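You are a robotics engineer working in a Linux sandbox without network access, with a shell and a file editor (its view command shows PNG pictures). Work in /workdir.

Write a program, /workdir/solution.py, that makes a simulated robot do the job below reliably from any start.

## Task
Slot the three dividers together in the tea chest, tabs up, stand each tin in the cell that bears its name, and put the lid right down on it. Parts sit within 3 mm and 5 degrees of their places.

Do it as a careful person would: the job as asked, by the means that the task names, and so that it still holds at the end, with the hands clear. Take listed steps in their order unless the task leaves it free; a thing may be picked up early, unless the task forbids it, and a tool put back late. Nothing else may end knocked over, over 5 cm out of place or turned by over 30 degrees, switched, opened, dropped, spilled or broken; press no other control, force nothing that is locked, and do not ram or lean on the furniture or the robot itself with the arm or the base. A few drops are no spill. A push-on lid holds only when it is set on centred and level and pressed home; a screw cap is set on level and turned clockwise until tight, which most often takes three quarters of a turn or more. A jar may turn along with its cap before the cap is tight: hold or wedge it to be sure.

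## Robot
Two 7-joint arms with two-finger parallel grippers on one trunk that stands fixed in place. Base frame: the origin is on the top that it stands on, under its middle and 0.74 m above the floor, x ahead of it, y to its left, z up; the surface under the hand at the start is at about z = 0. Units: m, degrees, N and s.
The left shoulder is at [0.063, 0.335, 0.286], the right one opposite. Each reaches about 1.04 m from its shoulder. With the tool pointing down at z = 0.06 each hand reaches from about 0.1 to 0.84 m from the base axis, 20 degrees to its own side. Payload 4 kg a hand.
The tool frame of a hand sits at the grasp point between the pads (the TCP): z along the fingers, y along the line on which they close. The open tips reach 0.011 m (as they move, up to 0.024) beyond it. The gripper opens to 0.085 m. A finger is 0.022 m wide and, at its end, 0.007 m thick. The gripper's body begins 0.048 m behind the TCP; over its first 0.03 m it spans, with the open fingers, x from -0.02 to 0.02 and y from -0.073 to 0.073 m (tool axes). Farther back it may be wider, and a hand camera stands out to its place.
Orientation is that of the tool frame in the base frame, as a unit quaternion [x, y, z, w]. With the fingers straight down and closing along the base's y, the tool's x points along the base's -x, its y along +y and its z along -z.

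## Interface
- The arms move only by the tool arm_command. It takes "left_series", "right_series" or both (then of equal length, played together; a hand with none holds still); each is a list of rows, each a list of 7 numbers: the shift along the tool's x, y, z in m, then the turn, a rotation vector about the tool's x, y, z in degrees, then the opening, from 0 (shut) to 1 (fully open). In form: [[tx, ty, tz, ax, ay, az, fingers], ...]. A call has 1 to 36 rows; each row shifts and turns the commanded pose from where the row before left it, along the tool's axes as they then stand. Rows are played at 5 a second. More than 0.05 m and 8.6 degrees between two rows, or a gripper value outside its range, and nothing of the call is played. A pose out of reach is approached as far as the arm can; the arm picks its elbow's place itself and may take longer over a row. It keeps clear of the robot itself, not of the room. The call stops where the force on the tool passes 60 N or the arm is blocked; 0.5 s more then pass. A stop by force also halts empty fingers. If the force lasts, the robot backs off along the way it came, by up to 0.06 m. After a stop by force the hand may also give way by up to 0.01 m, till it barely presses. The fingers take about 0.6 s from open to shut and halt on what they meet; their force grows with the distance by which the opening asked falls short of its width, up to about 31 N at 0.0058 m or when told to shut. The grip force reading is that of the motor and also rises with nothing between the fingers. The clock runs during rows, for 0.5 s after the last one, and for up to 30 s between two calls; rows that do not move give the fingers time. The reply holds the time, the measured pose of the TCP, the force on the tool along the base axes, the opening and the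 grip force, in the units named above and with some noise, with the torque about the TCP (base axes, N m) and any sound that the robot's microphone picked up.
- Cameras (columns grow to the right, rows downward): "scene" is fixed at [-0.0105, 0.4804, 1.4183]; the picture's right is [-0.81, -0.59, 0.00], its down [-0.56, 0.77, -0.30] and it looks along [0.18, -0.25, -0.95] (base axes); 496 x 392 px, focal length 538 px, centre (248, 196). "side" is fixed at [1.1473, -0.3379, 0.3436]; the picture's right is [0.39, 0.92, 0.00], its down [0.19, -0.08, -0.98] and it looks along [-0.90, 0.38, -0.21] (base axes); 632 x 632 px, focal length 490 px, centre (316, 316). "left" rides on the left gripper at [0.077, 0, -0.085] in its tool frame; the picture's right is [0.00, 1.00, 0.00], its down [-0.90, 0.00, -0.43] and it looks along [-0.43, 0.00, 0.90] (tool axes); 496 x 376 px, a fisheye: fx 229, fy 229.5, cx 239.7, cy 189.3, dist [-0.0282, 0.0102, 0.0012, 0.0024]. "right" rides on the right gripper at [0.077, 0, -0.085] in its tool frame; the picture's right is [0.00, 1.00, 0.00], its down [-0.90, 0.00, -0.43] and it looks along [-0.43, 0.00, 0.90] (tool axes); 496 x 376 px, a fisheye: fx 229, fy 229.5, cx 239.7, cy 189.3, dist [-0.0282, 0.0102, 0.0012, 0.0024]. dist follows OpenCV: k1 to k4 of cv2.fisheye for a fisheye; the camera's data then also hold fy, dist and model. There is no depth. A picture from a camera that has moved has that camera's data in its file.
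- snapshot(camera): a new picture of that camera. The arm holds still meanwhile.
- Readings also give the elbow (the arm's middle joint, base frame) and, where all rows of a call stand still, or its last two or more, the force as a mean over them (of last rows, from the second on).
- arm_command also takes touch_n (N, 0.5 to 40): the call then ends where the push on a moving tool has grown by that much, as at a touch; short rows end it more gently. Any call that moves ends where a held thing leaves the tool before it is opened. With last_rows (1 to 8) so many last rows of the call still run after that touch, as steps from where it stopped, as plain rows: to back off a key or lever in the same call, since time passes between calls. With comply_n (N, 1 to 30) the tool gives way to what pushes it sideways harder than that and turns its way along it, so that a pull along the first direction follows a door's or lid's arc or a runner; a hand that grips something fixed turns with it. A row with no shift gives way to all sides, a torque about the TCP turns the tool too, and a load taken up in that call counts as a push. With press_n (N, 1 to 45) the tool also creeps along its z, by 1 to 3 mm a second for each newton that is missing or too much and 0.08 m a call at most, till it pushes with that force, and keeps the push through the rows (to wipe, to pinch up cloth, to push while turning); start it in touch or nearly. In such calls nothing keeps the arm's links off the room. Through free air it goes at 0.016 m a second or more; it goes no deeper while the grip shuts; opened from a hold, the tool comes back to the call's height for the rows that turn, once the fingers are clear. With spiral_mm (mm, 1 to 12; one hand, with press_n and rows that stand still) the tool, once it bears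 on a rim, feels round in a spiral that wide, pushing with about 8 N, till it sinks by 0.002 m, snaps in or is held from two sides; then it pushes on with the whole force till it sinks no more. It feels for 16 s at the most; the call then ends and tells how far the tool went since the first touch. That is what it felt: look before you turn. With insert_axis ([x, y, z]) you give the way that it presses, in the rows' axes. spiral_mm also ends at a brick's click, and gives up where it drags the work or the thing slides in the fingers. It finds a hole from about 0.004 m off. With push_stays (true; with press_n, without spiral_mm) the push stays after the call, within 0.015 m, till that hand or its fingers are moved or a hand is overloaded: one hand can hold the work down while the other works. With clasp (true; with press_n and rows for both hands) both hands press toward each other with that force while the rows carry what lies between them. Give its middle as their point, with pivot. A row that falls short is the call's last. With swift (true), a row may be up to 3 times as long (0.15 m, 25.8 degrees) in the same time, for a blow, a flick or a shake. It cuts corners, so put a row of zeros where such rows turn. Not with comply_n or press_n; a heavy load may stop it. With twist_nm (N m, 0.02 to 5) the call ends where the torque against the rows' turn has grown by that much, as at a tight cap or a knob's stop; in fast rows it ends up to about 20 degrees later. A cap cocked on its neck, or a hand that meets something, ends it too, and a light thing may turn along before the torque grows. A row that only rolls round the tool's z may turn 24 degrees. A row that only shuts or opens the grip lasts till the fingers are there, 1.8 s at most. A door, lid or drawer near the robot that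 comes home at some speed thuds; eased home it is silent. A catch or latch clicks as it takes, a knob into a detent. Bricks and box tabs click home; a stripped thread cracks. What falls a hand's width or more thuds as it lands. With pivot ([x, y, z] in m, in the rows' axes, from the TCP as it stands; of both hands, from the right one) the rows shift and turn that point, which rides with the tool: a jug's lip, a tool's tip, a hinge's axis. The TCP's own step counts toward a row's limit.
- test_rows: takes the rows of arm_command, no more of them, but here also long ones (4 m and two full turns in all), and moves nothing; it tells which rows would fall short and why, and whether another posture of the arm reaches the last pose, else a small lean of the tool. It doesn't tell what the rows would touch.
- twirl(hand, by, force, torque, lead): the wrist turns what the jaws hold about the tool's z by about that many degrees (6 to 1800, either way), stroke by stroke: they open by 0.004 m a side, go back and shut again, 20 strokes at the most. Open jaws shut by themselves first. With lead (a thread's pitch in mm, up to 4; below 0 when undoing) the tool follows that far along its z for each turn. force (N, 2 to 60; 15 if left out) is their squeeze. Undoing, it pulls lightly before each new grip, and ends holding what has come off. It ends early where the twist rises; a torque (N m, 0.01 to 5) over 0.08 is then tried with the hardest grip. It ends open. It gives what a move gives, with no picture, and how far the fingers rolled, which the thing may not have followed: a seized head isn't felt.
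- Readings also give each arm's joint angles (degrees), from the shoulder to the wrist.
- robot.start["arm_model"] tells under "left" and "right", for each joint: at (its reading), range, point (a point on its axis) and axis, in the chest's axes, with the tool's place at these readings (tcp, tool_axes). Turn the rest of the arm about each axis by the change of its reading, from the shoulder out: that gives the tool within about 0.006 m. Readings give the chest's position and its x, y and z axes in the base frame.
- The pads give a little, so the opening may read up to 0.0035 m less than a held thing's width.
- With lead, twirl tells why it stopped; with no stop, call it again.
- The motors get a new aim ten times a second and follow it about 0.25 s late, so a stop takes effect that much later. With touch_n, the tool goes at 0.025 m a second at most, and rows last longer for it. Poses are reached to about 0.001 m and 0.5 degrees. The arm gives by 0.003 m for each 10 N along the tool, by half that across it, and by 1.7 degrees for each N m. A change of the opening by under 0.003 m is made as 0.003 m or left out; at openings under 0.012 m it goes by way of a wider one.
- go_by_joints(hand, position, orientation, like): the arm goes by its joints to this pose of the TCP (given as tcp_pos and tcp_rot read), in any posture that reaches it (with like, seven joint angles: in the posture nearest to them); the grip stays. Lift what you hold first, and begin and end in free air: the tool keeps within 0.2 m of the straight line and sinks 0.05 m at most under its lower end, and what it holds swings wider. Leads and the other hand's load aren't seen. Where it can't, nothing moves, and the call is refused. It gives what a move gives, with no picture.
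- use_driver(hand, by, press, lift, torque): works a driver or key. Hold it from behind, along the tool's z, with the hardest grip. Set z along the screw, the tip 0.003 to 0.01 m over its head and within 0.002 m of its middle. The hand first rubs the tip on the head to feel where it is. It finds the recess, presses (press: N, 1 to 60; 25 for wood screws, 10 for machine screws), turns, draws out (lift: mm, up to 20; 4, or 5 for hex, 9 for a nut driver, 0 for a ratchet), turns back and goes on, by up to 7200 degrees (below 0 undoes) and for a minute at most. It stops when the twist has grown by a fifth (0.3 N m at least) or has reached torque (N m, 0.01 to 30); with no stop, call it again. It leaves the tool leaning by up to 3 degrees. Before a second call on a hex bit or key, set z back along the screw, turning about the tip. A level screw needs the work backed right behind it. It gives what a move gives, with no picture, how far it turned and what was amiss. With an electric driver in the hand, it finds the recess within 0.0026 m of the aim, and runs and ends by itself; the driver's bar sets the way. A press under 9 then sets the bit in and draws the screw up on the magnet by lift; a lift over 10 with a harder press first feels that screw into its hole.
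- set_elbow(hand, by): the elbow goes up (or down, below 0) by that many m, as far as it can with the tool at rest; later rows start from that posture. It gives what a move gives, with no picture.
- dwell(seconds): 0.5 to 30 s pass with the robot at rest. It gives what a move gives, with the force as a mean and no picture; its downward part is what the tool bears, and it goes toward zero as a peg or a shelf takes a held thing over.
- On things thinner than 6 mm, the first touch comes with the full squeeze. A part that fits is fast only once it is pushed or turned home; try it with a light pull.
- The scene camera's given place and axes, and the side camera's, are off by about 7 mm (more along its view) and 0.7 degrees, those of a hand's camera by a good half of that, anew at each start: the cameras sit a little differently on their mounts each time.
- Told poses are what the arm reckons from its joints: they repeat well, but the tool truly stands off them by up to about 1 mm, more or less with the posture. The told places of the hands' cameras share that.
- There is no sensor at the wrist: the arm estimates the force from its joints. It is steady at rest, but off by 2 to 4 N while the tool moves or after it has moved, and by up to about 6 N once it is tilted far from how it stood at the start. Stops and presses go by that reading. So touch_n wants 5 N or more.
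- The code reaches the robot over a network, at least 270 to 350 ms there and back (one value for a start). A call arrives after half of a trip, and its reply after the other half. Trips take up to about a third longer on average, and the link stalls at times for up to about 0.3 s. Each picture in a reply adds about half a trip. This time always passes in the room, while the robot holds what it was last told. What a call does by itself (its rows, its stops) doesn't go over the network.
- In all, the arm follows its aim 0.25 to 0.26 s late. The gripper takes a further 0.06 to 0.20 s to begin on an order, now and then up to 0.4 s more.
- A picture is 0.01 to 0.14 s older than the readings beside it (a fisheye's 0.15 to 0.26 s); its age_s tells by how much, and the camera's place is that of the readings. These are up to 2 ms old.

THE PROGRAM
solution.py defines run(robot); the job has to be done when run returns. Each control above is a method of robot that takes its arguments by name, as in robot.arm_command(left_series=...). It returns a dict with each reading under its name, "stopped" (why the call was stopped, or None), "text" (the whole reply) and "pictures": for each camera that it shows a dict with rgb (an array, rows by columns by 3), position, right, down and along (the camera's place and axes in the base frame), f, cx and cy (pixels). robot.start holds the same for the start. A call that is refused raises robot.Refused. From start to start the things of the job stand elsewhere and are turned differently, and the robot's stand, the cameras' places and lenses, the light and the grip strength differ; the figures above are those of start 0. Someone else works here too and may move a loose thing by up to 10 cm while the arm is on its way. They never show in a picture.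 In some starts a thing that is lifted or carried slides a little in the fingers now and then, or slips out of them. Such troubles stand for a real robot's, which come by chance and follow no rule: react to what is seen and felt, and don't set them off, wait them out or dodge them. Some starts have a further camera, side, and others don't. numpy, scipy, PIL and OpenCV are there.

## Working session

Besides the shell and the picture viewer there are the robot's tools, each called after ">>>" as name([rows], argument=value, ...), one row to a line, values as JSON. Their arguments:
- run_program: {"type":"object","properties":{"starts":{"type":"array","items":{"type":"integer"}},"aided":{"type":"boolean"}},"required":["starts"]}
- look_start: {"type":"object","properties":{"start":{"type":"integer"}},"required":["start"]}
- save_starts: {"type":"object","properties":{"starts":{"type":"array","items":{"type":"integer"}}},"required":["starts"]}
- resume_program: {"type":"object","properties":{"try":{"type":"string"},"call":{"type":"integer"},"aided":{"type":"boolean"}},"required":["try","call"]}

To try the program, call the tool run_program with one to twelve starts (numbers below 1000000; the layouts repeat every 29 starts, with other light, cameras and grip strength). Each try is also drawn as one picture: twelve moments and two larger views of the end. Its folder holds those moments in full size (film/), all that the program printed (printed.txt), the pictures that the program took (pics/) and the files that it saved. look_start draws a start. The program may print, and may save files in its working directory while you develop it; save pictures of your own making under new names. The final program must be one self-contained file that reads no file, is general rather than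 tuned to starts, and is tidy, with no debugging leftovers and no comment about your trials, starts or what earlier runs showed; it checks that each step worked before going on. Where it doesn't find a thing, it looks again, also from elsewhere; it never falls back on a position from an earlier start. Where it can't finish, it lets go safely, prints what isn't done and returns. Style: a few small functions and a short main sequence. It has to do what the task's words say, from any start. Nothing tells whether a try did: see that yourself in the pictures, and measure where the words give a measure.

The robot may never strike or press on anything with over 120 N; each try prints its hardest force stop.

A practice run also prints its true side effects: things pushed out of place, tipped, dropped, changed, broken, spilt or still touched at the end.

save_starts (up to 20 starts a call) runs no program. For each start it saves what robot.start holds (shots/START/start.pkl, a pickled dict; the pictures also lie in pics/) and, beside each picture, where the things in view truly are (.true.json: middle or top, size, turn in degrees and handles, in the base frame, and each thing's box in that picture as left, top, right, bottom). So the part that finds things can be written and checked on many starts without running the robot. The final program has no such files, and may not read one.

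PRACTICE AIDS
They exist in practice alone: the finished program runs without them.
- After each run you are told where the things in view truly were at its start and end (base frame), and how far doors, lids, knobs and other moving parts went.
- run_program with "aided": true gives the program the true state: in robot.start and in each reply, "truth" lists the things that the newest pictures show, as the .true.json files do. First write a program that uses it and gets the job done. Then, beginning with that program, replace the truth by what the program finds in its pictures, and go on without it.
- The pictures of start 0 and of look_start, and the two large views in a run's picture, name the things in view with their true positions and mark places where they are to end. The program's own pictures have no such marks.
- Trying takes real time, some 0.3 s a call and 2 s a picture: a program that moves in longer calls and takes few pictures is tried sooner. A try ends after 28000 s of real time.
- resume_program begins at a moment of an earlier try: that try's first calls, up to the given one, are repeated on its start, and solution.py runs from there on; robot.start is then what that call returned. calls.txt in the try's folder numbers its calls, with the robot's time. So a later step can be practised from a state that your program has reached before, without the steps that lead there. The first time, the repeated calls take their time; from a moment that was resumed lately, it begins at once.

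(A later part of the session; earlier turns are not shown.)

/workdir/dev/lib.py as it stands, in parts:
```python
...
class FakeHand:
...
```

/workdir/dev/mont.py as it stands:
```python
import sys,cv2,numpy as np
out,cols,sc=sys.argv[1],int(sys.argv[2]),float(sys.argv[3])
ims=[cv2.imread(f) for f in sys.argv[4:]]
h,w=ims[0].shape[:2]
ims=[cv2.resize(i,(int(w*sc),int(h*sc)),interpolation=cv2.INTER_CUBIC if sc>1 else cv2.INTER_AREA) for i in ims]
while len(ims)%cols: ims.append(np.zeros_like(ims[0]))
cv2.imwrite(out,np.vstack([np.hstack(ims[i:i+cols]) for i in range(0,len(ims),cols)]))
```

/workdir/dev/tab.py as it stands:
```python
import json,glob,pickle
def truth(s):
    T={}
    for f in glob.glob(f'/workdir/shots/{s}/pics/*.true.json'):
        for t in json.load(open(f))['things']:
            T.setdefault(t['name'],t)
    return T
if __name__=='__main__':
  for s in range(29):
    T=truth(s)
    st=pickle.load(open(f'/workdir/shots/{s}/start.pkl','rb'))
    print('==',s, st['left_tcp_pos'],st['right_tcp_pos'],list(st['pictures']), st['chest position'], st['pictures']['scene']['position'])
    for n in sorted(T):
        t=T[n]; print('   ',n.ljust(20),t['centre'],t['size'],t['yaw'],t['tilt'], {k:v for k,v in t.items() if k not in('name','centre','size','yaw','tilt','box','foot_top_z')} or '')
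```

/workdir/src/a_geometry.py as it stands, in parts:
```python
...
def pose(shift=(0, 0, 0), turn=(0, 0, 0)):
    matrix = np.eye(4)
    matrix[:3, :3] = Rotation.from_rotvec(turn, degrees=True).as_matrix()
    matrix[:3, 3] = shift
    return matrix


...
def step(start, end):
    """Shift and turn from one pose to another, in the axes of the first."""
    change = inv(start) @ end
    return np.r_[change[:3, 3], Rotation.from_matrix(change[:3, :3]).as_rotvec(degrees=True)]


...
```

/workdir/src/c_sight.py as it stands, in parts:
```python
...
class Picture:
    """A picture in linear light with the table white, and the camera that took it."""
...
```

View /workdir/dev/o.png

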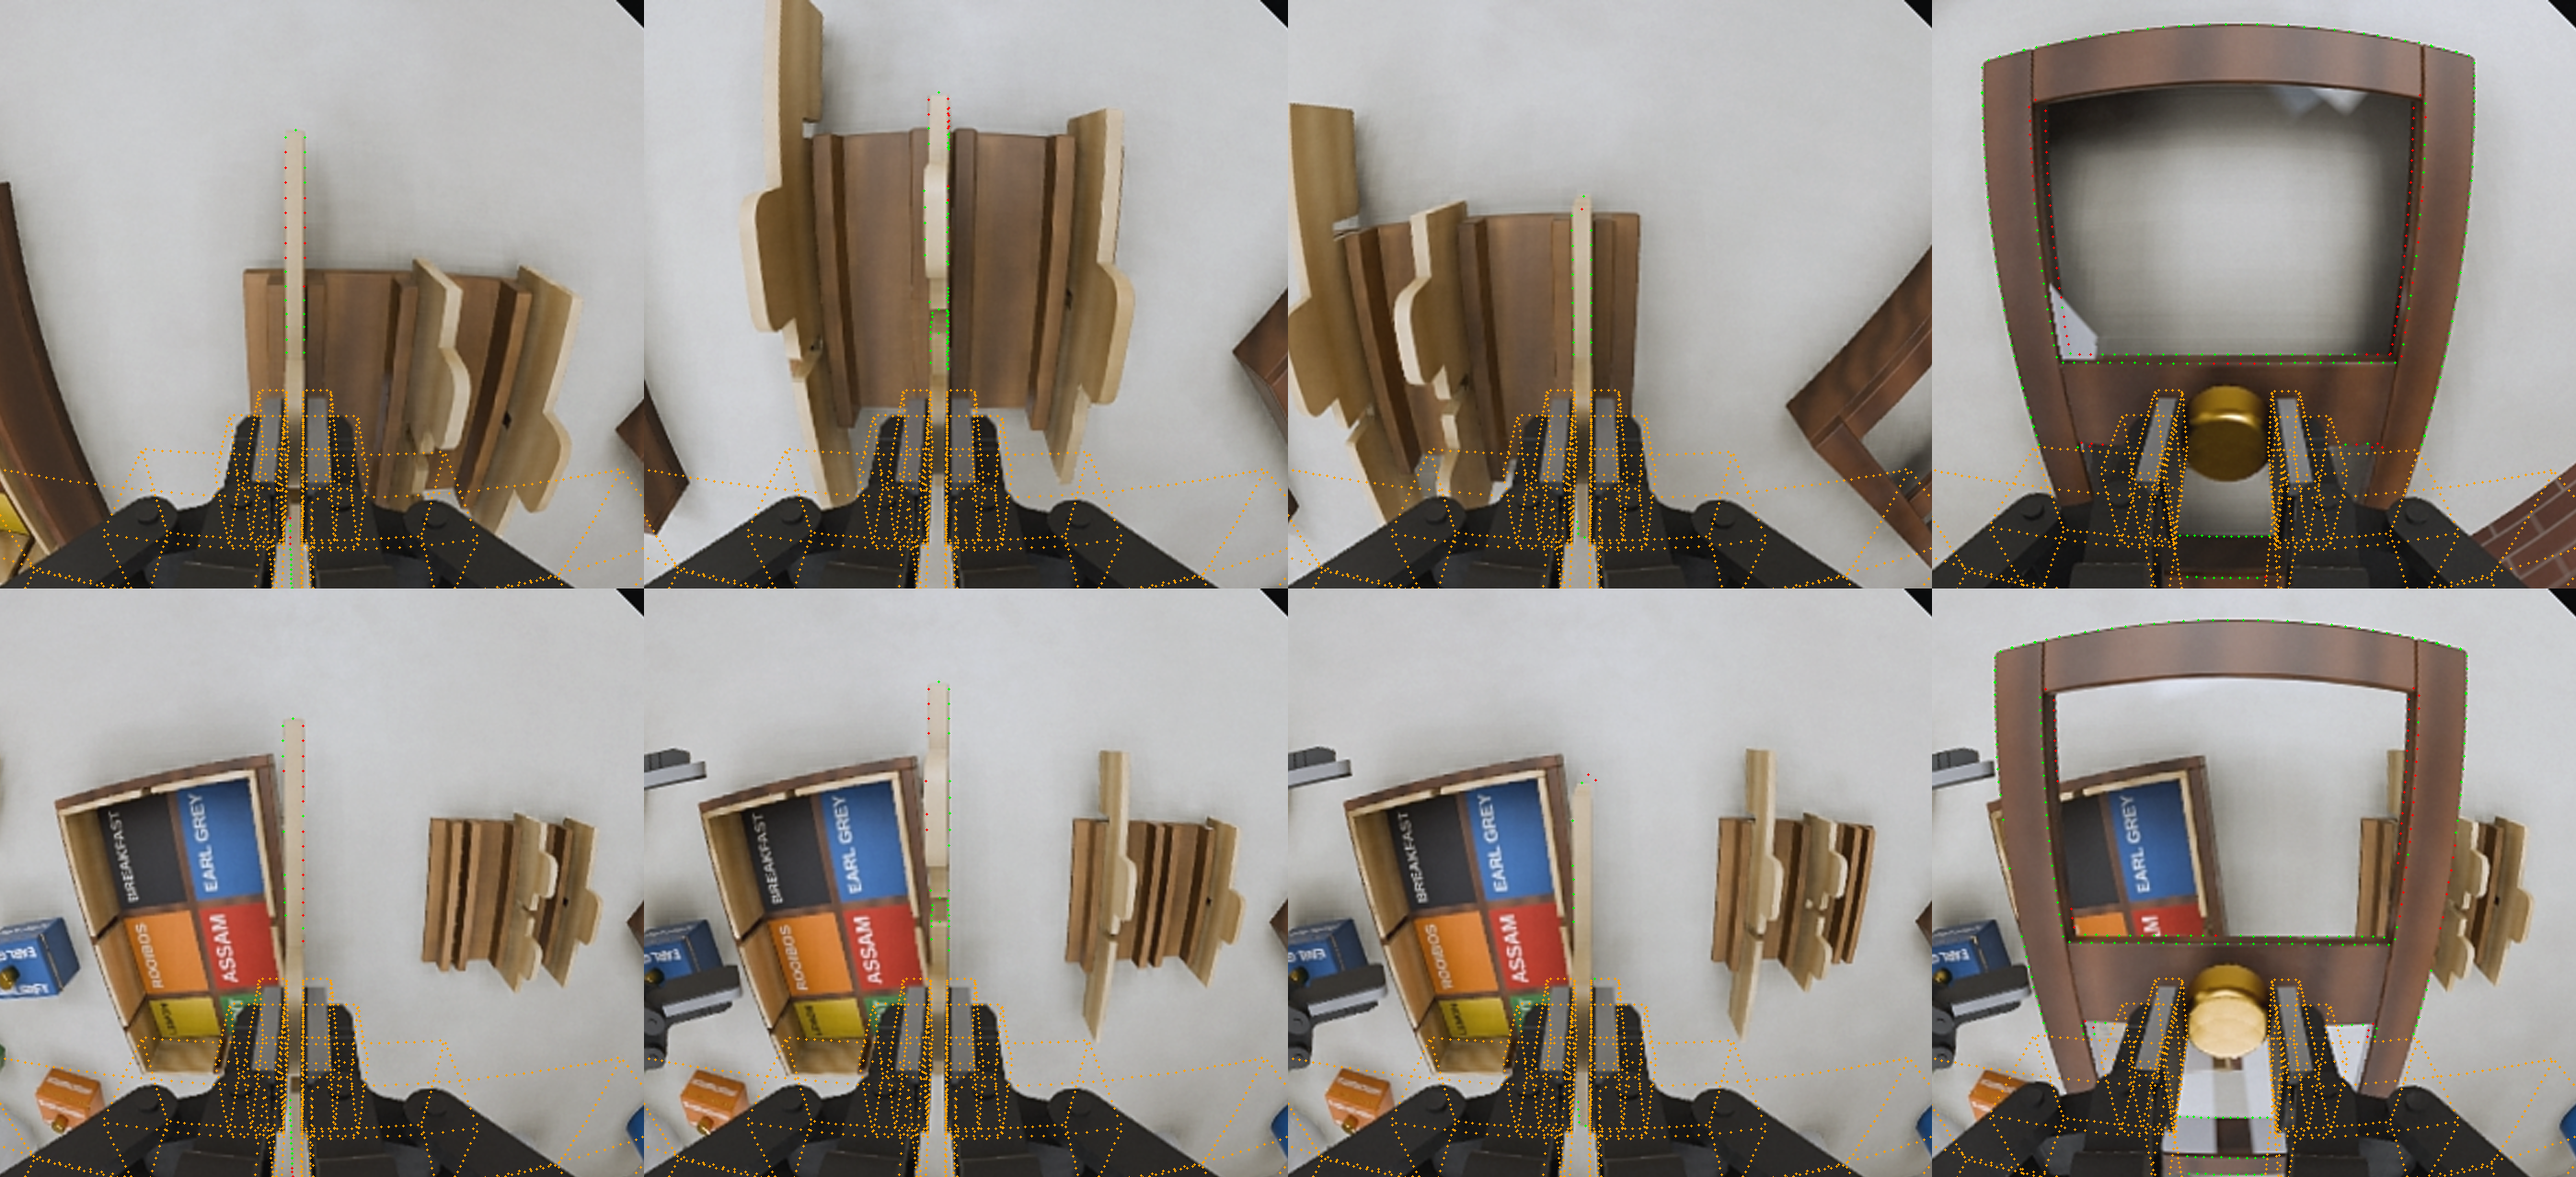

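```bash
cd /workdir; python - <<'EOF'
import pickle,pprint
st=pickle.load(open('shots/0/start.pkl','rb'))
pprint.pprint(st['arm_model'],width=200,compact=True)
print(st.keys()); print(st['text'][:1500])
EOF
cut -c1-260 runs/005_start13/printed.txt | sed -n '1,24p;70,110p'
```

```text
{'left': {'at': [29.07, 25.3, 52.02, 86.1, -20.07, 78.39, -155.67],
          'axis': [[0.0, 0.0, -1.0], [0.4859, 0.874, 0.0], [0.3735, -0.2076, 0.9041], [-0.3239, 0.8841, 0.3369], [0.8927, 0.4035, -0.2008], [-0.4118, 0.9113, 0.0007], [0.0001, 0.0008, -1.0]],
          'point': [[0.06, 0.33, -0.1283], [0.0626, 0.3347, 0.0], [0.1443, 0.2966, 0.1902], [0.2249, 0.2473, 0.3783], [0.4131, 0.3257, 0.3343], [0.5077, 0.3683, 0.313], [0.5078, 0.3683, 0.1456]],
          'range': [[-175.0, 175.0], [-126.0, 126.0], [-175.0, 175.0], [2.0, 145.0], [-175.0, 175.0], [-117.0, 117.0], [-175.0, 175.0]],
          'slides': [False, False, False, False, False, False, False],
          'tcp': [0.5078, 0.3684, 0.0035],
          'tool_axes': [[-1.0, 0.0003, -0.0001], [0.0003, 1.0, 0.0008], [0.0001, 0.0008, -1.0]]},
 'right': {'at': [44.26, 21.84, -3.16, 82.7, 1.14, 75.41, 132.51],
           'axis': [[0.0, 0.0, 1.0], [-0.6979, 0.7162, 0.0], [-0.2665, -0.2597, -0.9282], [-0.7334, 0.6795, 0.0205], [-0.6542, -0.7137, 0.2505], [-0.737, 0.6759, 0.0012], [-0.0001, -0.0019, 1.0]],
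           'point': [[0.06, -0.33, -0.1283], [0.0638, -0.3338, 0.0], [0.1243, -0.2838, 0.1953], [0.1756, -0.2248, 0.3907], [0.3073, -0.0717, 0.3386], [0.3765, 0.004, 0.3121],
                     [0.3764, 0.0044, 0.1447]],
           'range': [[-175.0, 175.0], [-126.0, 126.0], [-175.0, 175.0], [2.0, 145.0], [-175.0, 175.0], [-117.0, 117.0], [-175.0, 175.0]],
           'slides': [False, False, False, False, False, False, False],
           'tcp': [0.3764, 0.0047, 0.0026],
           'tool_axes': [[-1.0, 0.0004, -0.0001], [0.0004, 1.0, 0.0019], [0.0001, 0.0019, -1.0]]}}
dict_keys(['stopped', 'text', 't', 'left_tcp_pos', 'left_tcp_rot', 'left_contact_force', 'left_ft_torque', 'left_width', 'left_gripper_force', 'left_joint angles', 'left_elbow', 'right_tcp_pos', 'right_tcp_rot', 'right_contact_force', 'right_ft_torque', 'right_width', 'right_gripper_force', 'right_joint angles', 'right_elbow', 'chest position', 'chest axes', 'pictures', 'arm_model'])
t: 0.0
left_tcp_pos: [0.5078, 0.3682, 0.2893]
left_tcp_rot: [0.0, 1.0, 0.0, 0.0]
left_contact_force: [0.0, 0.0, 0.0]
left_ft_torque: [0.0, 0.0, 0.0]
left_width: 0.0852
left_gripper_force: 0.1
left_joint angles: [29.1, 25.3, 52.0, 86.1, -20.1, 78.4, -155.7]
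left_elbow: [0.225, 0.247, 0.6639]
right_tcp_pos: [0.3764, 0.0043, 0.2885]
right_tcp_rot: [0.0, 1.0, 0.001, 0.0]
right_contact_force: [0.0, 0.0, 0.0]
right_ft_torque: [0.0, 0.0, 0.0]
right_width: 0.0852
right_gripper_force: 0.0
right_joint angles: [44.3, 21.8, -3.2, 82.7, 1.1, 75.4, 132.5]
right_elbow: [0.176, -0.2251, 0.6768]
chest position: [-0.0, 0.0001, 0.2859]
chest axes: [[1.0, -0.0004, 0.0], [0.0004, 1.0, 0.0], [0.0, 0.0, 1.0]]
left jump p [240. 550. 250.] err [-0.3  0.   0.2] [-0.11  0.    0.  ] F [1.5, 0.1, -1.0] w 0.0851 0.1 None t 5.5 q [-57.5, 1.1, -6.5, 116.7, 0.0, 62.3, 51.0]
   like [-50.71   0.9    0.   117.04  -0.    62.06  50.71]
right jump p [ 240. -550.  250.] err [-0.3 -0.1  0.2] [ 0.    0.11 -0.11] F [0.9, -0.4, 0.9] w 0.0851 0.2 None t 11.1 q [-44.6, 0.7, 6.4, 117.1, 0.0, 62.3, 51.0]
   like [-50.71   0.9    0.   117.04  -0.    62.06  50.71]
left jump p [373.  -6. 160.] err [0.  0.  0.2] [-0.04  0.11  0.18] F [3.0, -0.5, 0.4] w 0.0851 0.0 None t 16.7 q [46.4, 29.1, -0.7, 96.7, 0.3, 54.2, 87.7]
   like [47.03 29.09  0.   96.8   0.   54.11 87.97]
left go p [373.  -6. 100.] err [-0.4 -0.2 -0.2] [-0.04  0.11  0.18] F [1.8, 0.3, 0.7] w 0.0851 0.0 None t 18.2 q [46.0, 34.5, -1.2, 100.8, 0.9, 44.8, 87.2]
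left go p [373.  -6. 100.] err [-0.1 -0.1 -0.4] [-0.15 -0.06 -0.03] F [0.8, -1.9, -0.5] w 0.0851 0.1 None t 22.4 q [62.8, 35.6, 24.0, 101.7, -19.2, 46.6, 15.5]
left go p [373.  -6. 100.] err [ 0.5 -0.3  0. ] [ 0.19 -0.17  0.03] F [0.9, 0.6, -1.1] w 0.0851 0.1 None t 26.7 q [77.6, 41.7, 48.5, 101.9, -37.7, 54.0, -58.1]
left go p [423.  -6. 120.] err [ 0.2  0.5 -0.5] [ 0.11  0.04 -0.08] F [0.8, -0.5, -1.0] w 0.0851 0.1 None t 28.9 q [71.5, 43.2, 48.3, 93.5, -36.0, 60.1, -57.2]
left go p [323.  -6. 160.] err [-0.2  0.3  0.7] [ 0.09 -0.21 -0.08] F [1.6, -0.4, -0.6] w 0.0851 0.1 None t 31.3 q [88.3, 33.1, 54.4, 104.5, -31.1, 58.7, -66.3]
left go p [323.  -6. 210.] err [-0.9  0.3  0.3] [ 0.04 -0.11  0.03] F [1.8, -0.9, -1.7] w 0.0851 0.0 None t 33.1 q [90.5, 28.8, 57.0, 100.1, -26.3, 65.6, -70.5]
left go p [476. 279. 110.] err [ 0.8  0.4 -0.6] [0.21 0.14 0.1 ] F [0.7, -0.7, -1.1] w 0.0851 0.0 None t 37.4 q [24.6, 31.0, 25.3, 108.6, -18.0, 44.5, 70.4]
left go p [476. 279. 110.] err [ 0.3 -0.1 -0.1] [-0.11  0.11 -0.  ] F [1.0, -0.5, -1.6] w 0.0851 0.0 None t 40.9 q [35.0, 34.1, 41.2, 109.1, -29.9, 48.1, 22.1]
left go p [476. 279. 110.] err [ 0.6 -0.6 -0.6] [-0.06  0.1   0.26] F [1.6, -0.4, -1.3] w 0.0851 0.0 None t 44.3 q [44.1, 39.7, 56.9, 109.5, -41.4, 54.3, -27.3]
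left go p [498. 179. 110.] err [ 0.5 -0.2 -0.5] [ 0.04 -0.16 -0.26] F [1.4, -1.1, 0.6] w 0.0851 0.0 None t 49.5 q [35.6, 35.3, 25.3, 100.2, -19.0, 48.7, 58.5]
left go p [498. 179. 110.] err [ 0.6 -0.1 -0.4] [-0.11 -0.23 -0.23] F [0.2, -1.5, -0.4] w 0.0851 0.0 None t 52.9 q [45.1, 38.4, 40.8, 100.7, -30.9, 52.3, 9.0]
left go p [498. 179. 110.] err [ 0.9 -0.3 -0.4] [-0.14 -0.21 -0.16] F [1.1, -0.8, -1.3] w 0.0851 0.1 None t 56.4 q [53.0, 43.7, 55.6, 101.0, -42.2, 58.5, -41.2]
left go p [498. 179. 160.] err [ 0.6 -0.8  0. ] [-0.06  0.1  -0.16] F [0.5, -0.8, -2.1] w 0.0851 0.1 None t 58.2 q [55.4, 40.2, 60.0, 97.1, -37.9, 65.5, -44.5]
left jump p [240. 550. 250.] err [-0.4  0.  -0.1] [-0.23  0.    0.34] F [1.9, -1.3, -1.2] w 0.0851 0.1 None t 64.0 q [-42.2, 0.8, 9.1, 117.1, -0.3, 62.3, 51.1]
   like [-50.71   0.9    0.   117.04  -0.    62.06  50.71]
right jump p [373.  -6. 160.] err [ 0.   0.1 -0.2] [ 0.21 -0.09 -0.03] F [1.7, -1.2, 1.4] w 0.0851 0.1 None t 72.2 q [46.8, 28.0, 1.5, 98.8, -0.9, 53.1, -90.0]
   like [ 45.99  28.12   0.    98.53  -0.    53.35 -90.99]
right go p [373.  -6. 100.] err [-0.2 -0.1 -0.3] [ 0.04  0.11 -0.03] F [-0.3, -1.2, 1.7] w 0.0851 0.1 None t 73.7 q [46.8, 33.6, 1.5, 102.7, -1.3, 43.8, -89.7]
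right go p [ 366. -506.   64.] err [-1.2  0.4  0. ] [ 0.15 -0.05  0.08] F [0.1, -1.5, 0.4] w 0.0339 0.0 None t 194.6 q [-44.9, 31.3, -19.9, 122.5, 21.0, 29.3, 62.4]
right go p [ 366. -506.   64.] err [-1.3  0.4  0.3] [-0.   -0.26  0.08] F [-0.3, -1.5, 0.8] w 0.0259 30.0 None t 196.6 q [-44.9, 31.2, -19.8, 122.7, 21.1, 29.1, 62.3]
right go p [ 366. -506.  154.] err [-1.   0.3  0.3] [ 0.05 -0.1   0.08] F [1.2, -1.3, -2.3] w 0.0259 29.4 None t 199.4 q [-51.2, 20.4, -26.8, 116.3, 12.5, 46.0, 70.2]
right go p [420. -80. 200.] err [-0.7  0.1  0.9] [ 0.11 -0.11 -0.23] F [-0.5, -1.8, -1.7] w 0.0259 30.2 None t 203.6 q [17.9, 25.6, -24.0, 96.9, 11.7, 59.9, -45.9]
right go p [420. -80. 260.] err [-1.3 -0.2  0.8] [ 0.11 -0.11 -0.11] F [1.0, -0.1, -1.6] w 0.0259 30.1 None t 205.5 q [17.3, 21.9, -24.6, 90.3, 9.5, 69.8, -43.8]
right go p [ 366. -506.  154.] err [-1.6 -0.2  0. ] [ 0.26 -0.   -0.43] F [0.6, 0.3, -2.2] w 0.0259 29.7 None t 210.1 q [-46.3, 19.5, -20.1, 116.5, 9.0, 45.5, 73.5]
right go p [ 366. -506.   64.] err [-0.9 -0.3  6. ] [ 0.05 -0.1   0.08] F [0.7, -1.4, 0.7] w 0.0259 29.8 stopped in row 18 (right hand): the force on the tool changed by as much as was asked; the commanded pose now lies on the row's line, as far along as the t
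   TEXT ["stopped in row 18 (right hand): the force on the tool changed by as much as was asked; the commanded pose now lies on the row's line, as far along as the tool got"]
right go p [ 365.1 -506.3   70. ] err [0.2 0.  0.2] [ 0.  -0.  -0.1] F [0.6, -1.7, 2.4] w 0.0346 0.0 None t 215.9 q [-41.8, 29.8, -15.4, 122.2, 15.2, 29.7, 68.1]
right go p [ 365.1 -506.3  120. ] err [0.5 0.6 0.1] [ 0. -0.  0.] F [0.7, -2.2, -0.4] w 0.0346 0.0 None t 217.2 q [-44.6, 23.4, -18.8, 119.2, 11.6, 39.0, 71.3]
```

```bash
cd /workdir; python - <<'EOF'
import sys; sys.path.insert(0,'dev')
from tab import truth
import numpy as np
for s in range(29):
    T=truth(s); out=[]
    for n,t in T.items():
        if not any(k in n for k in('tin','chest','divider')): out.append((n,t['centre'],t['size']))
    near=[(n[:4],int(t['centre'][0]*1e3),int(t['centre'][1]*1e3),int(1e3*np.hypot(t['centre'][0]-.06,abs(t['centre'][1])-.33))) for n,t in T.items() if np.hypot(t['centre'][0]-.06,abs(t['centre'][1])-.33)<.235]
    print(s,near,out)
EOF
python dev/mont.py dev/m1.png 5 0.8 $(for i in 0 2 4 7 8 10 12 14 24 25 3 16 21 26 27; do echo shots/$i/pics/000_scene.png; done)
```

```text
0 [('mint', 70, 437, 107), ('earl', 124, 124, 215), ('rooi', 186, 281, 135), ('midd', 244, -194, 228)] []
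1 [('assa', 176, -192, 180), ('twin', 252, 273, 200), ('long', 259, 228, 223), ('midd', 245, 317, 185), ('divi', 252, 273, 200)] [('mug', [0.59, -0.5, 0.048], [0.116, 0.078, 0.095])]
2 [('mint', 169, 451, 162), ('earl', 27, 111, 221), ('brea', 265, 329, 205), ('twin', 246, -214, 219), ('midd', 242, -259, 195), ('divi', 246, -214, 219)] []
3 [('assa', 282, -266, 231), ('lemo', 191, -249, 154), ('brea', 247, -415, 205)] [('mug', [0.59, -0.6, 0.048], [0.116, 0.078, 0.095])]
4 [('mint', 281, 279, 226), ('earl', 225, 176, 225), ('twin', 219, -228, 188), ('long', 210, -184, 209), ('midd', 227, -272, 176), ('divi', 219, -228, 188)] []
5 [] []
6 [('earl', 131, 207, 142), ('twin', 228, -224, 198), ('long', 229, -179, 226), ('midd', 226, -269, 176), ('divi', 228, -224, 198)] []
7 [('mint', 157, 484, 182), ('earl', 169, 249, 135), ('rooi', 271, 353, 212), ('midd', 262, -214, 232)] []
8 [('mint', 177, 328, 117), ('earl', 124, 150, 191)] []
9 [('brea', 198, -371, 143), ('tea ', 249, 356, 190)] [('mug', [0.59, -0.6, 0.048], [0.116, 0.078, 0.095])]
10 [('mint', 161, 392, 118), ('rooi', 177, 254, 139), ('twin', 282, -307, 223), ('midd', 275, -352, 216), ('divi', 282, -307, 223)] []
11 [('rooi', 45, 193, 137), ('twin', 248, -228, 213), ('midd', 235, -272, 184), ('divi', 248, -228, 213)] []
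12 [('mint', 203, 401, 159), ('earl', 78, 104, 226), ('lemo', 268, 236, 228), ('rooi', 125, 227, 121), ('twin', 202, -191, 198), ('long', 194, -147, 226), ('midd', 209, -236, 176), ('divi', 202, -191, 198)] []
13 [('mint', 219, 281, 166), ('rooi', 175, 164, 201)] []
14 [('mint', 136, 390, 96), ('rooi', 181, 292, 126)] []
15 [('earl', 213, 227, 184), ('rooi', 198, 338, 138), ('midd', 260, -250, 215), ('tea ', 255, -417, 213)] []
16 [('assa', 143, -202, 152)] [('mug', [0.59, -0.4, 0.048], [0.116, 0.078, 0.095])]
17 [('mint', 277, 373, 221), ('earl', 174, 170, 196), ('rooi', 220, 266, 172), ('twin', 248, -253, 203), ('midd', 228, -293, 172), ('divi', 248, -253, 203)] []
18 [('lemo', 253, -215, 224), ('brea', 246, -423, 207)] [('mug', [0.59, -0.6, 0.048], [0.116, 0.078, 0.095])]
19 [('earl', 193, 251, 154), ('rooi', 220, 359, 162), ('twin', 230, -209, 208), ('long', 220, -165, 229), ('midd', 241, -253, 196), ('divi', 230, -209, 208)] []
20 [('earl', 116, 109, 227), ('rooi', 190, 243, 156)] []
21 [('mint', 231, -379, 177), ('assa', 252, -248, 208), ('brea', 126, -229, 120)] []
22 [('mint', 234, 478, 228), ('earl', 212, 225, 184), ('rooi', 222, 333, 162)] []
23 [('lemo', 208, -235, 175), ('brea', 192, -432, 166)] [('mug', [0.59, -0.6, 0.048], [0.116, 0.078, 0.095])]
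24 [('mint', 162, 375, 111), ('lemo', 251, 194, 234), ('rooi', 122, 201, 143)] []
25 [('assa', 279, 262, 229), ('earl', 151, 184, 172), ('rooi', 190, 392, 144)] []
26 [('brea', 149, -232, 132)] [('mug', [0.59, 0.7, 0.048], [0.116, 0.078, 0.095])]
27 [('assa', 261, -294, 204), ('brea', 173, -350, 114)] [('mug', [0.59, -0.6, 0.048], [0.116, 0.078, 0.095])]
28 [('assa', 250, -250, 206), ('brea', 250, -408, 205), ('twin', 275, 272, 222), ('midd', 273, 317, 213), ('divi', 275, 272, 222)] [('mug', [0.59, -0.5, 0.048], [0.116, 0.078, 0.095])]
```

View /workdir/dev/m1.png

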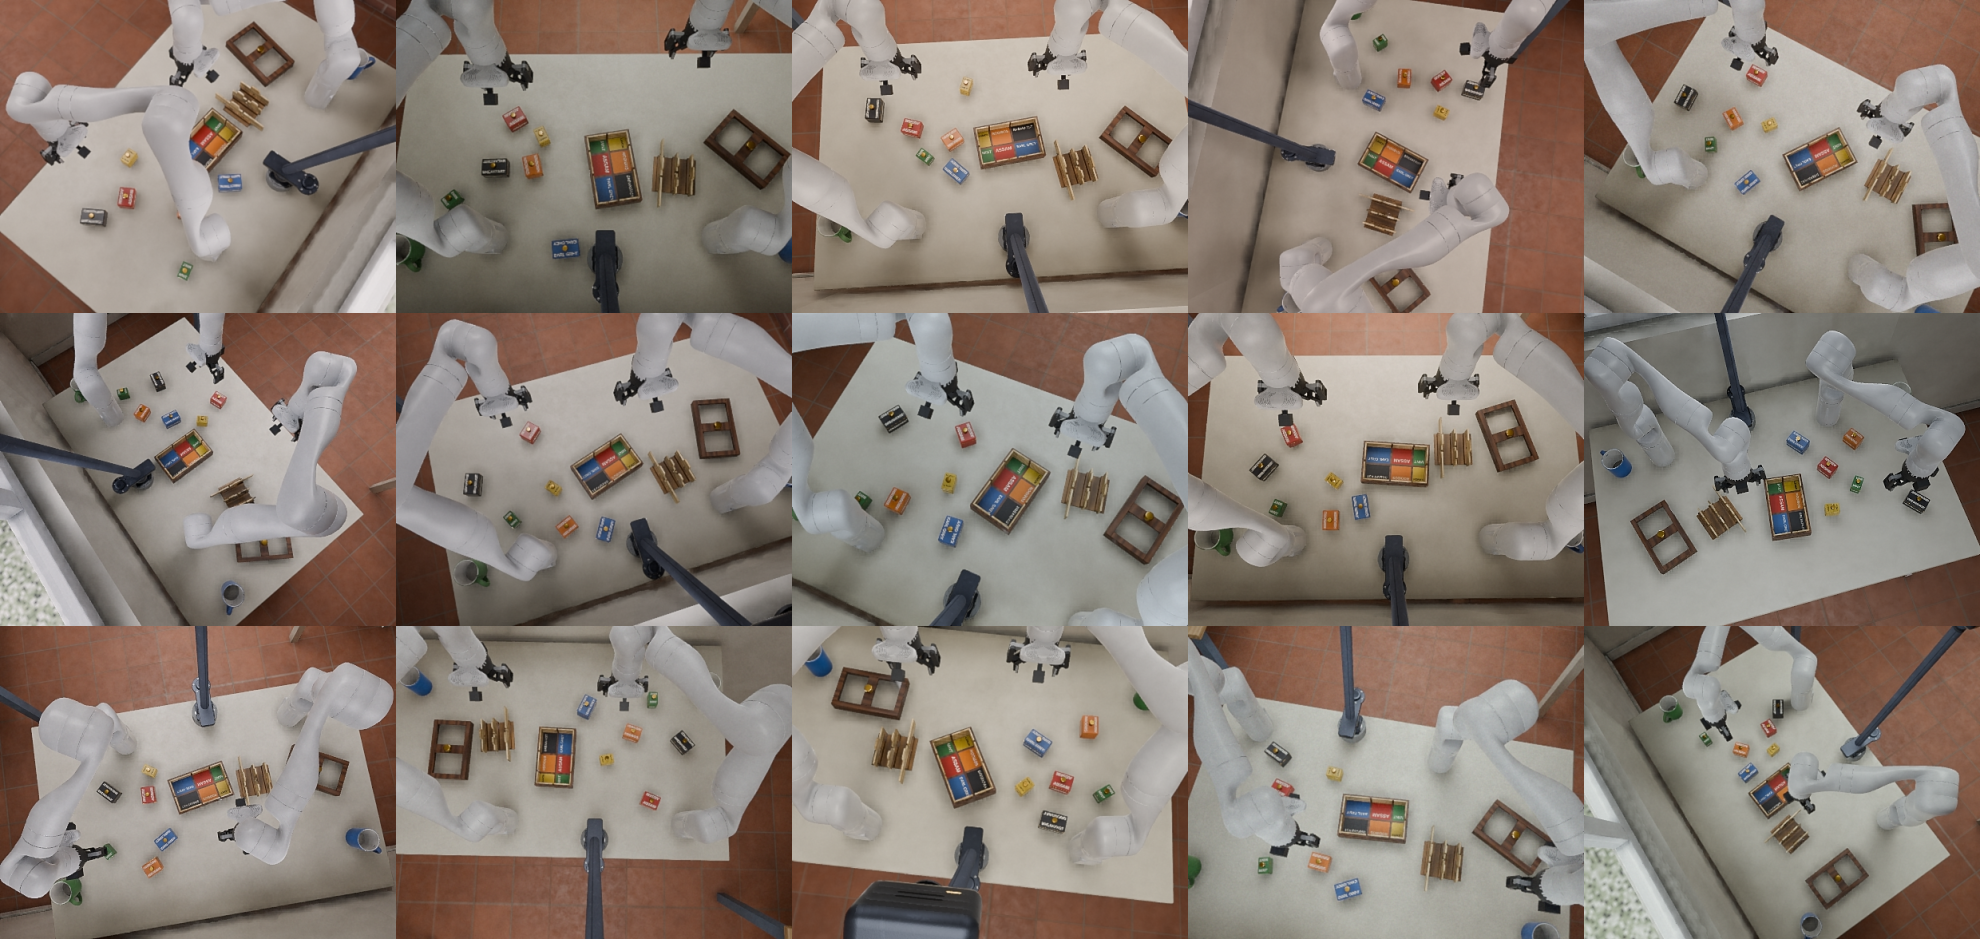

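```bash
cd /workdir; cat > /tmp/a.py <<'EOF'
exec(open('/workdir/dev/lib.py').read())
for s in range(0,29,2):
    st=pickle.load(open(f'shots/{s}/start.pkl','rb')); o=[]
    for k in('left','right'):
        T=pose(1000*np.array(st[k+'_tcp_pos'])); T[:3,:3]=Rotation.from_quat(st[k+'_tcp_rot']).as_matrix()
        o.append(step(T,Picture(st['pictures'][k],FakeHand()).tool))
    print(s,*o,st['chest position'])
import re
S=pickle.load(open('runs/005_start13/shots.pkl','rb'))
L=open('runs/005_start13/printed.txt').read().split('\n')
rows=[]
for l in L:
    m=re.match(r'(\w+) (\w+) p \[(.*?)\] err \[(.*?)\] \[(.*?)\]',l)
    if m: rows.append((m[1],np.array(m[3].split(),float),np.array(m[4].split(),float),np.array(m[5].split(),float)))
j=0
for i,s in enumerate(S[:24]):
    A=s['aim'].copy(); A[:3,3]*=1e3
    while not(rows[j][0]==s['side'] and norm(rows[j][1]-A[:3,3])<.1): j+=1
    t=Picture(s['pic'],FakeHand()).tool
    print(i,s['side'],A[:3,3],'world off',t[:3,3]-A[:3,3]-rows[j][2],Rotation.from_matrix(t[:3,:3]@A[:3,:3].T).as_rotvec(degrees=True)-rows[j][3]); j+=1
EOF
python /tmp/a.py
```

```text
0 [-1.2  -0.2   1.   -0.12 -0.    0.06] [-0.22 -1.14  0.88 -0.06 -0.01  0.07] [-0.0, 0.0001, 0.2859]
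2 [-0.7  -0.3   1.01 -0.01  0.04 -0.1 ] [ 0.57 -1.01  0.58  0.03  0.07  0.06] [-0.0, 0.0001, 0.2858]
4 [ 0.47 -0.52  0.68 -0.17 -0.09  0.  ] [ 0.73  1.21  0.83 -0.09 -0.05 -0.03] [-0.0001, -0.0001, 0.2858]
6 [-0.94  0.03  0.88  0.06 -0.05 -0.01] [-0.98 -0.84  0.25  0.02 -0.07  0.04] [-0.0001, -0.0, 0.2858]
8 [ 0.02 -0.55  0.64 -0.04 -0.19 -0.1 ] [ 0.72 -0.07  0.65  0.02 -0.15 -0.05] [0.0001, -0.0, 0.2859]
10 [-0.55 -0.84  0.73  0.02 -0.01  0.01] [ 1.24 -1.25  0.85 -0.03 -0.04 -0.  ] [-0.0001, -0.0, 0.2858]
12 [-0.48 -1.33  1.04 -0.02 -0.12 -0.06] [ 1.38 -0.22  0.8  -0.1  -0.15 -0.02] [-0.0001, -0.0, 0.2858]
14 [-0.95  0.99  0.98 -0.02 -0.17  0.02] [-1.65 -0.02  0.67  0.01 -0.17 -0.05] [-0.0, 0.0001, 0.2858]
16 [-0.63  1.07  0.87 -0.01 -0.02  0.07] [-1.69 -0.18  0.75 -0.05 -0.04  0.08] [0.0001, 0.0002, 0.2856]
18 [ 0.51 -0.05  1.02  0.02 -0.02 -0.06] [ 0.18  1.01  0.8   0.07 -0.03 -0.08] [-0.0002, -0.0001, 0.2859]
20 [ 0.6  -0.47  0.82  0.05 -0.09  0.05] [ 0.82  1.21  0.53 -0.06 -0.05 -0.01] [0.0002, 0.0, 0.2859]
22 [ 0.81  1.19  1.11 -0.06 -0.06 -0.05] [-4.49  1.27  7.12 -0.03 -0.06  0.03] [-0.0, -0.0001, 0.2858]
24 [-1.06  0.53  1.35 -0.07  0.01 -0.02] [-1.15 -0.76  0.55 -0.11 -0.04  0.06] [0.0, -0.0002, 0.2859]
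26 [-0.52 -0.92  3.19  0.08 -0.08 -0.  ] [ 1.02  0.44  0.72  0.1  -0.06  0.04] [0.0001, -0.0, 0.286]
28 [-0.46 -1.03  1.05  0.05 -0.04  0.05] [ 1.   -1.13  0.71  0.1   0.02  0.04] [-0.0, 0.0, 0.2858]
0 left [373.  -6. 100.] world off [-0.57 -0.7  -0.68] [ 0.04 -0.14 -0.02]
1 left [373.  -6. 100.] world off [-0.8  -0.86 -1.16] [ 0.02  0.01 -0.05]
2 left [373.  -6. 100.] world off [-0.76 -1.17 -1.07] [-0.13  0.05 -0.13]
3 left [423.  -6. 120.] world off [-0.4  -1.18 -0.74] [-0.06 -0.13 -0.02]
4 left [323.  -6. 160.] world off [-0.77 -1.09 -1.95] [-0.04  0.1  -0.01]
5 left [476. 279. 110.] world off [-0.83 -0.85 -1.24] [ 0.04 -0.03  0.05]
6 left [476. 279. 110.] world off [-0.71 -0.91 -1.1 ] [-0.06 -0.03 -0.11]
7 left [476. 279. 110.] world off [-0.7  -1.09 -0.97] [-0.15 -0.11 -0.1 ]
8 left [498. 179. 110.] world off [-0.62 -0.63 -0.99] [ 0.06 -0.01  0.06]
9 left [498. 179. 110.] world off [-0.86 -0.88 -1.  ] [ 0.03  0.   -0.03]
10 left [498. 179. 110.] world off [-0.64 -1.39 -0.91] [-0.1  -0.07 -0.06]
11 right [373.  -6. 100.] world off [-1.57  0.72 -0.67] [ 0.07 -0.08 -0.1 ]
12 right [373.  -6. 100.] world off [-2.08  0.06 -0.68] [-0.04 -0.1  -0.02]
13 right [373.  -6. 100.] world off [-1.35  0.   -0.49] [-0.16 -0.1  -0.13]
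14 right [423.  -6. 120.] world off [-1.64  0.24 -0.51] [-0.08 -0.25 -0.02]
15 right [323.  -6. 160.] world off [-1.16  0.09 -0.69] [-0.16 -0.11 -0.05]
16 right [ 400. -235.  110.] world off [-1.55  0.51 -0.61] [-0.07 -0.1   0.08]
17 right [ 400. -235.  110.] world off [-1.68  0.03 -0.9 ] [-0.14  0.04  0.05]
18 right [ 400. -235.  110.] world off [-1.58  0.08 -1.04] [0.03 0.01 0.05]
19 right [ 400. -235.  110.] world off [-1.78  0.41 -1.02] [0.02 0.02 0.02]
20 right [ 400. -235.  110.] world off [-1.08  0.45 -0.87] [ 0.09 -0.11 -0.11]
21 right [ 366. -506.  110.] world off [-1.77  0.85 -0.86] [ 0.02 -0.03 -0.11]
22 right [ 366. -506.  110.] world off [-1.88  0.21 -0.54] [-0.06 -0.04 -0.14]
23 right [ 366. -506.  110.] world off [-2.06  0.15 -0.72] [-0.16 -0.05 -0.13]
```

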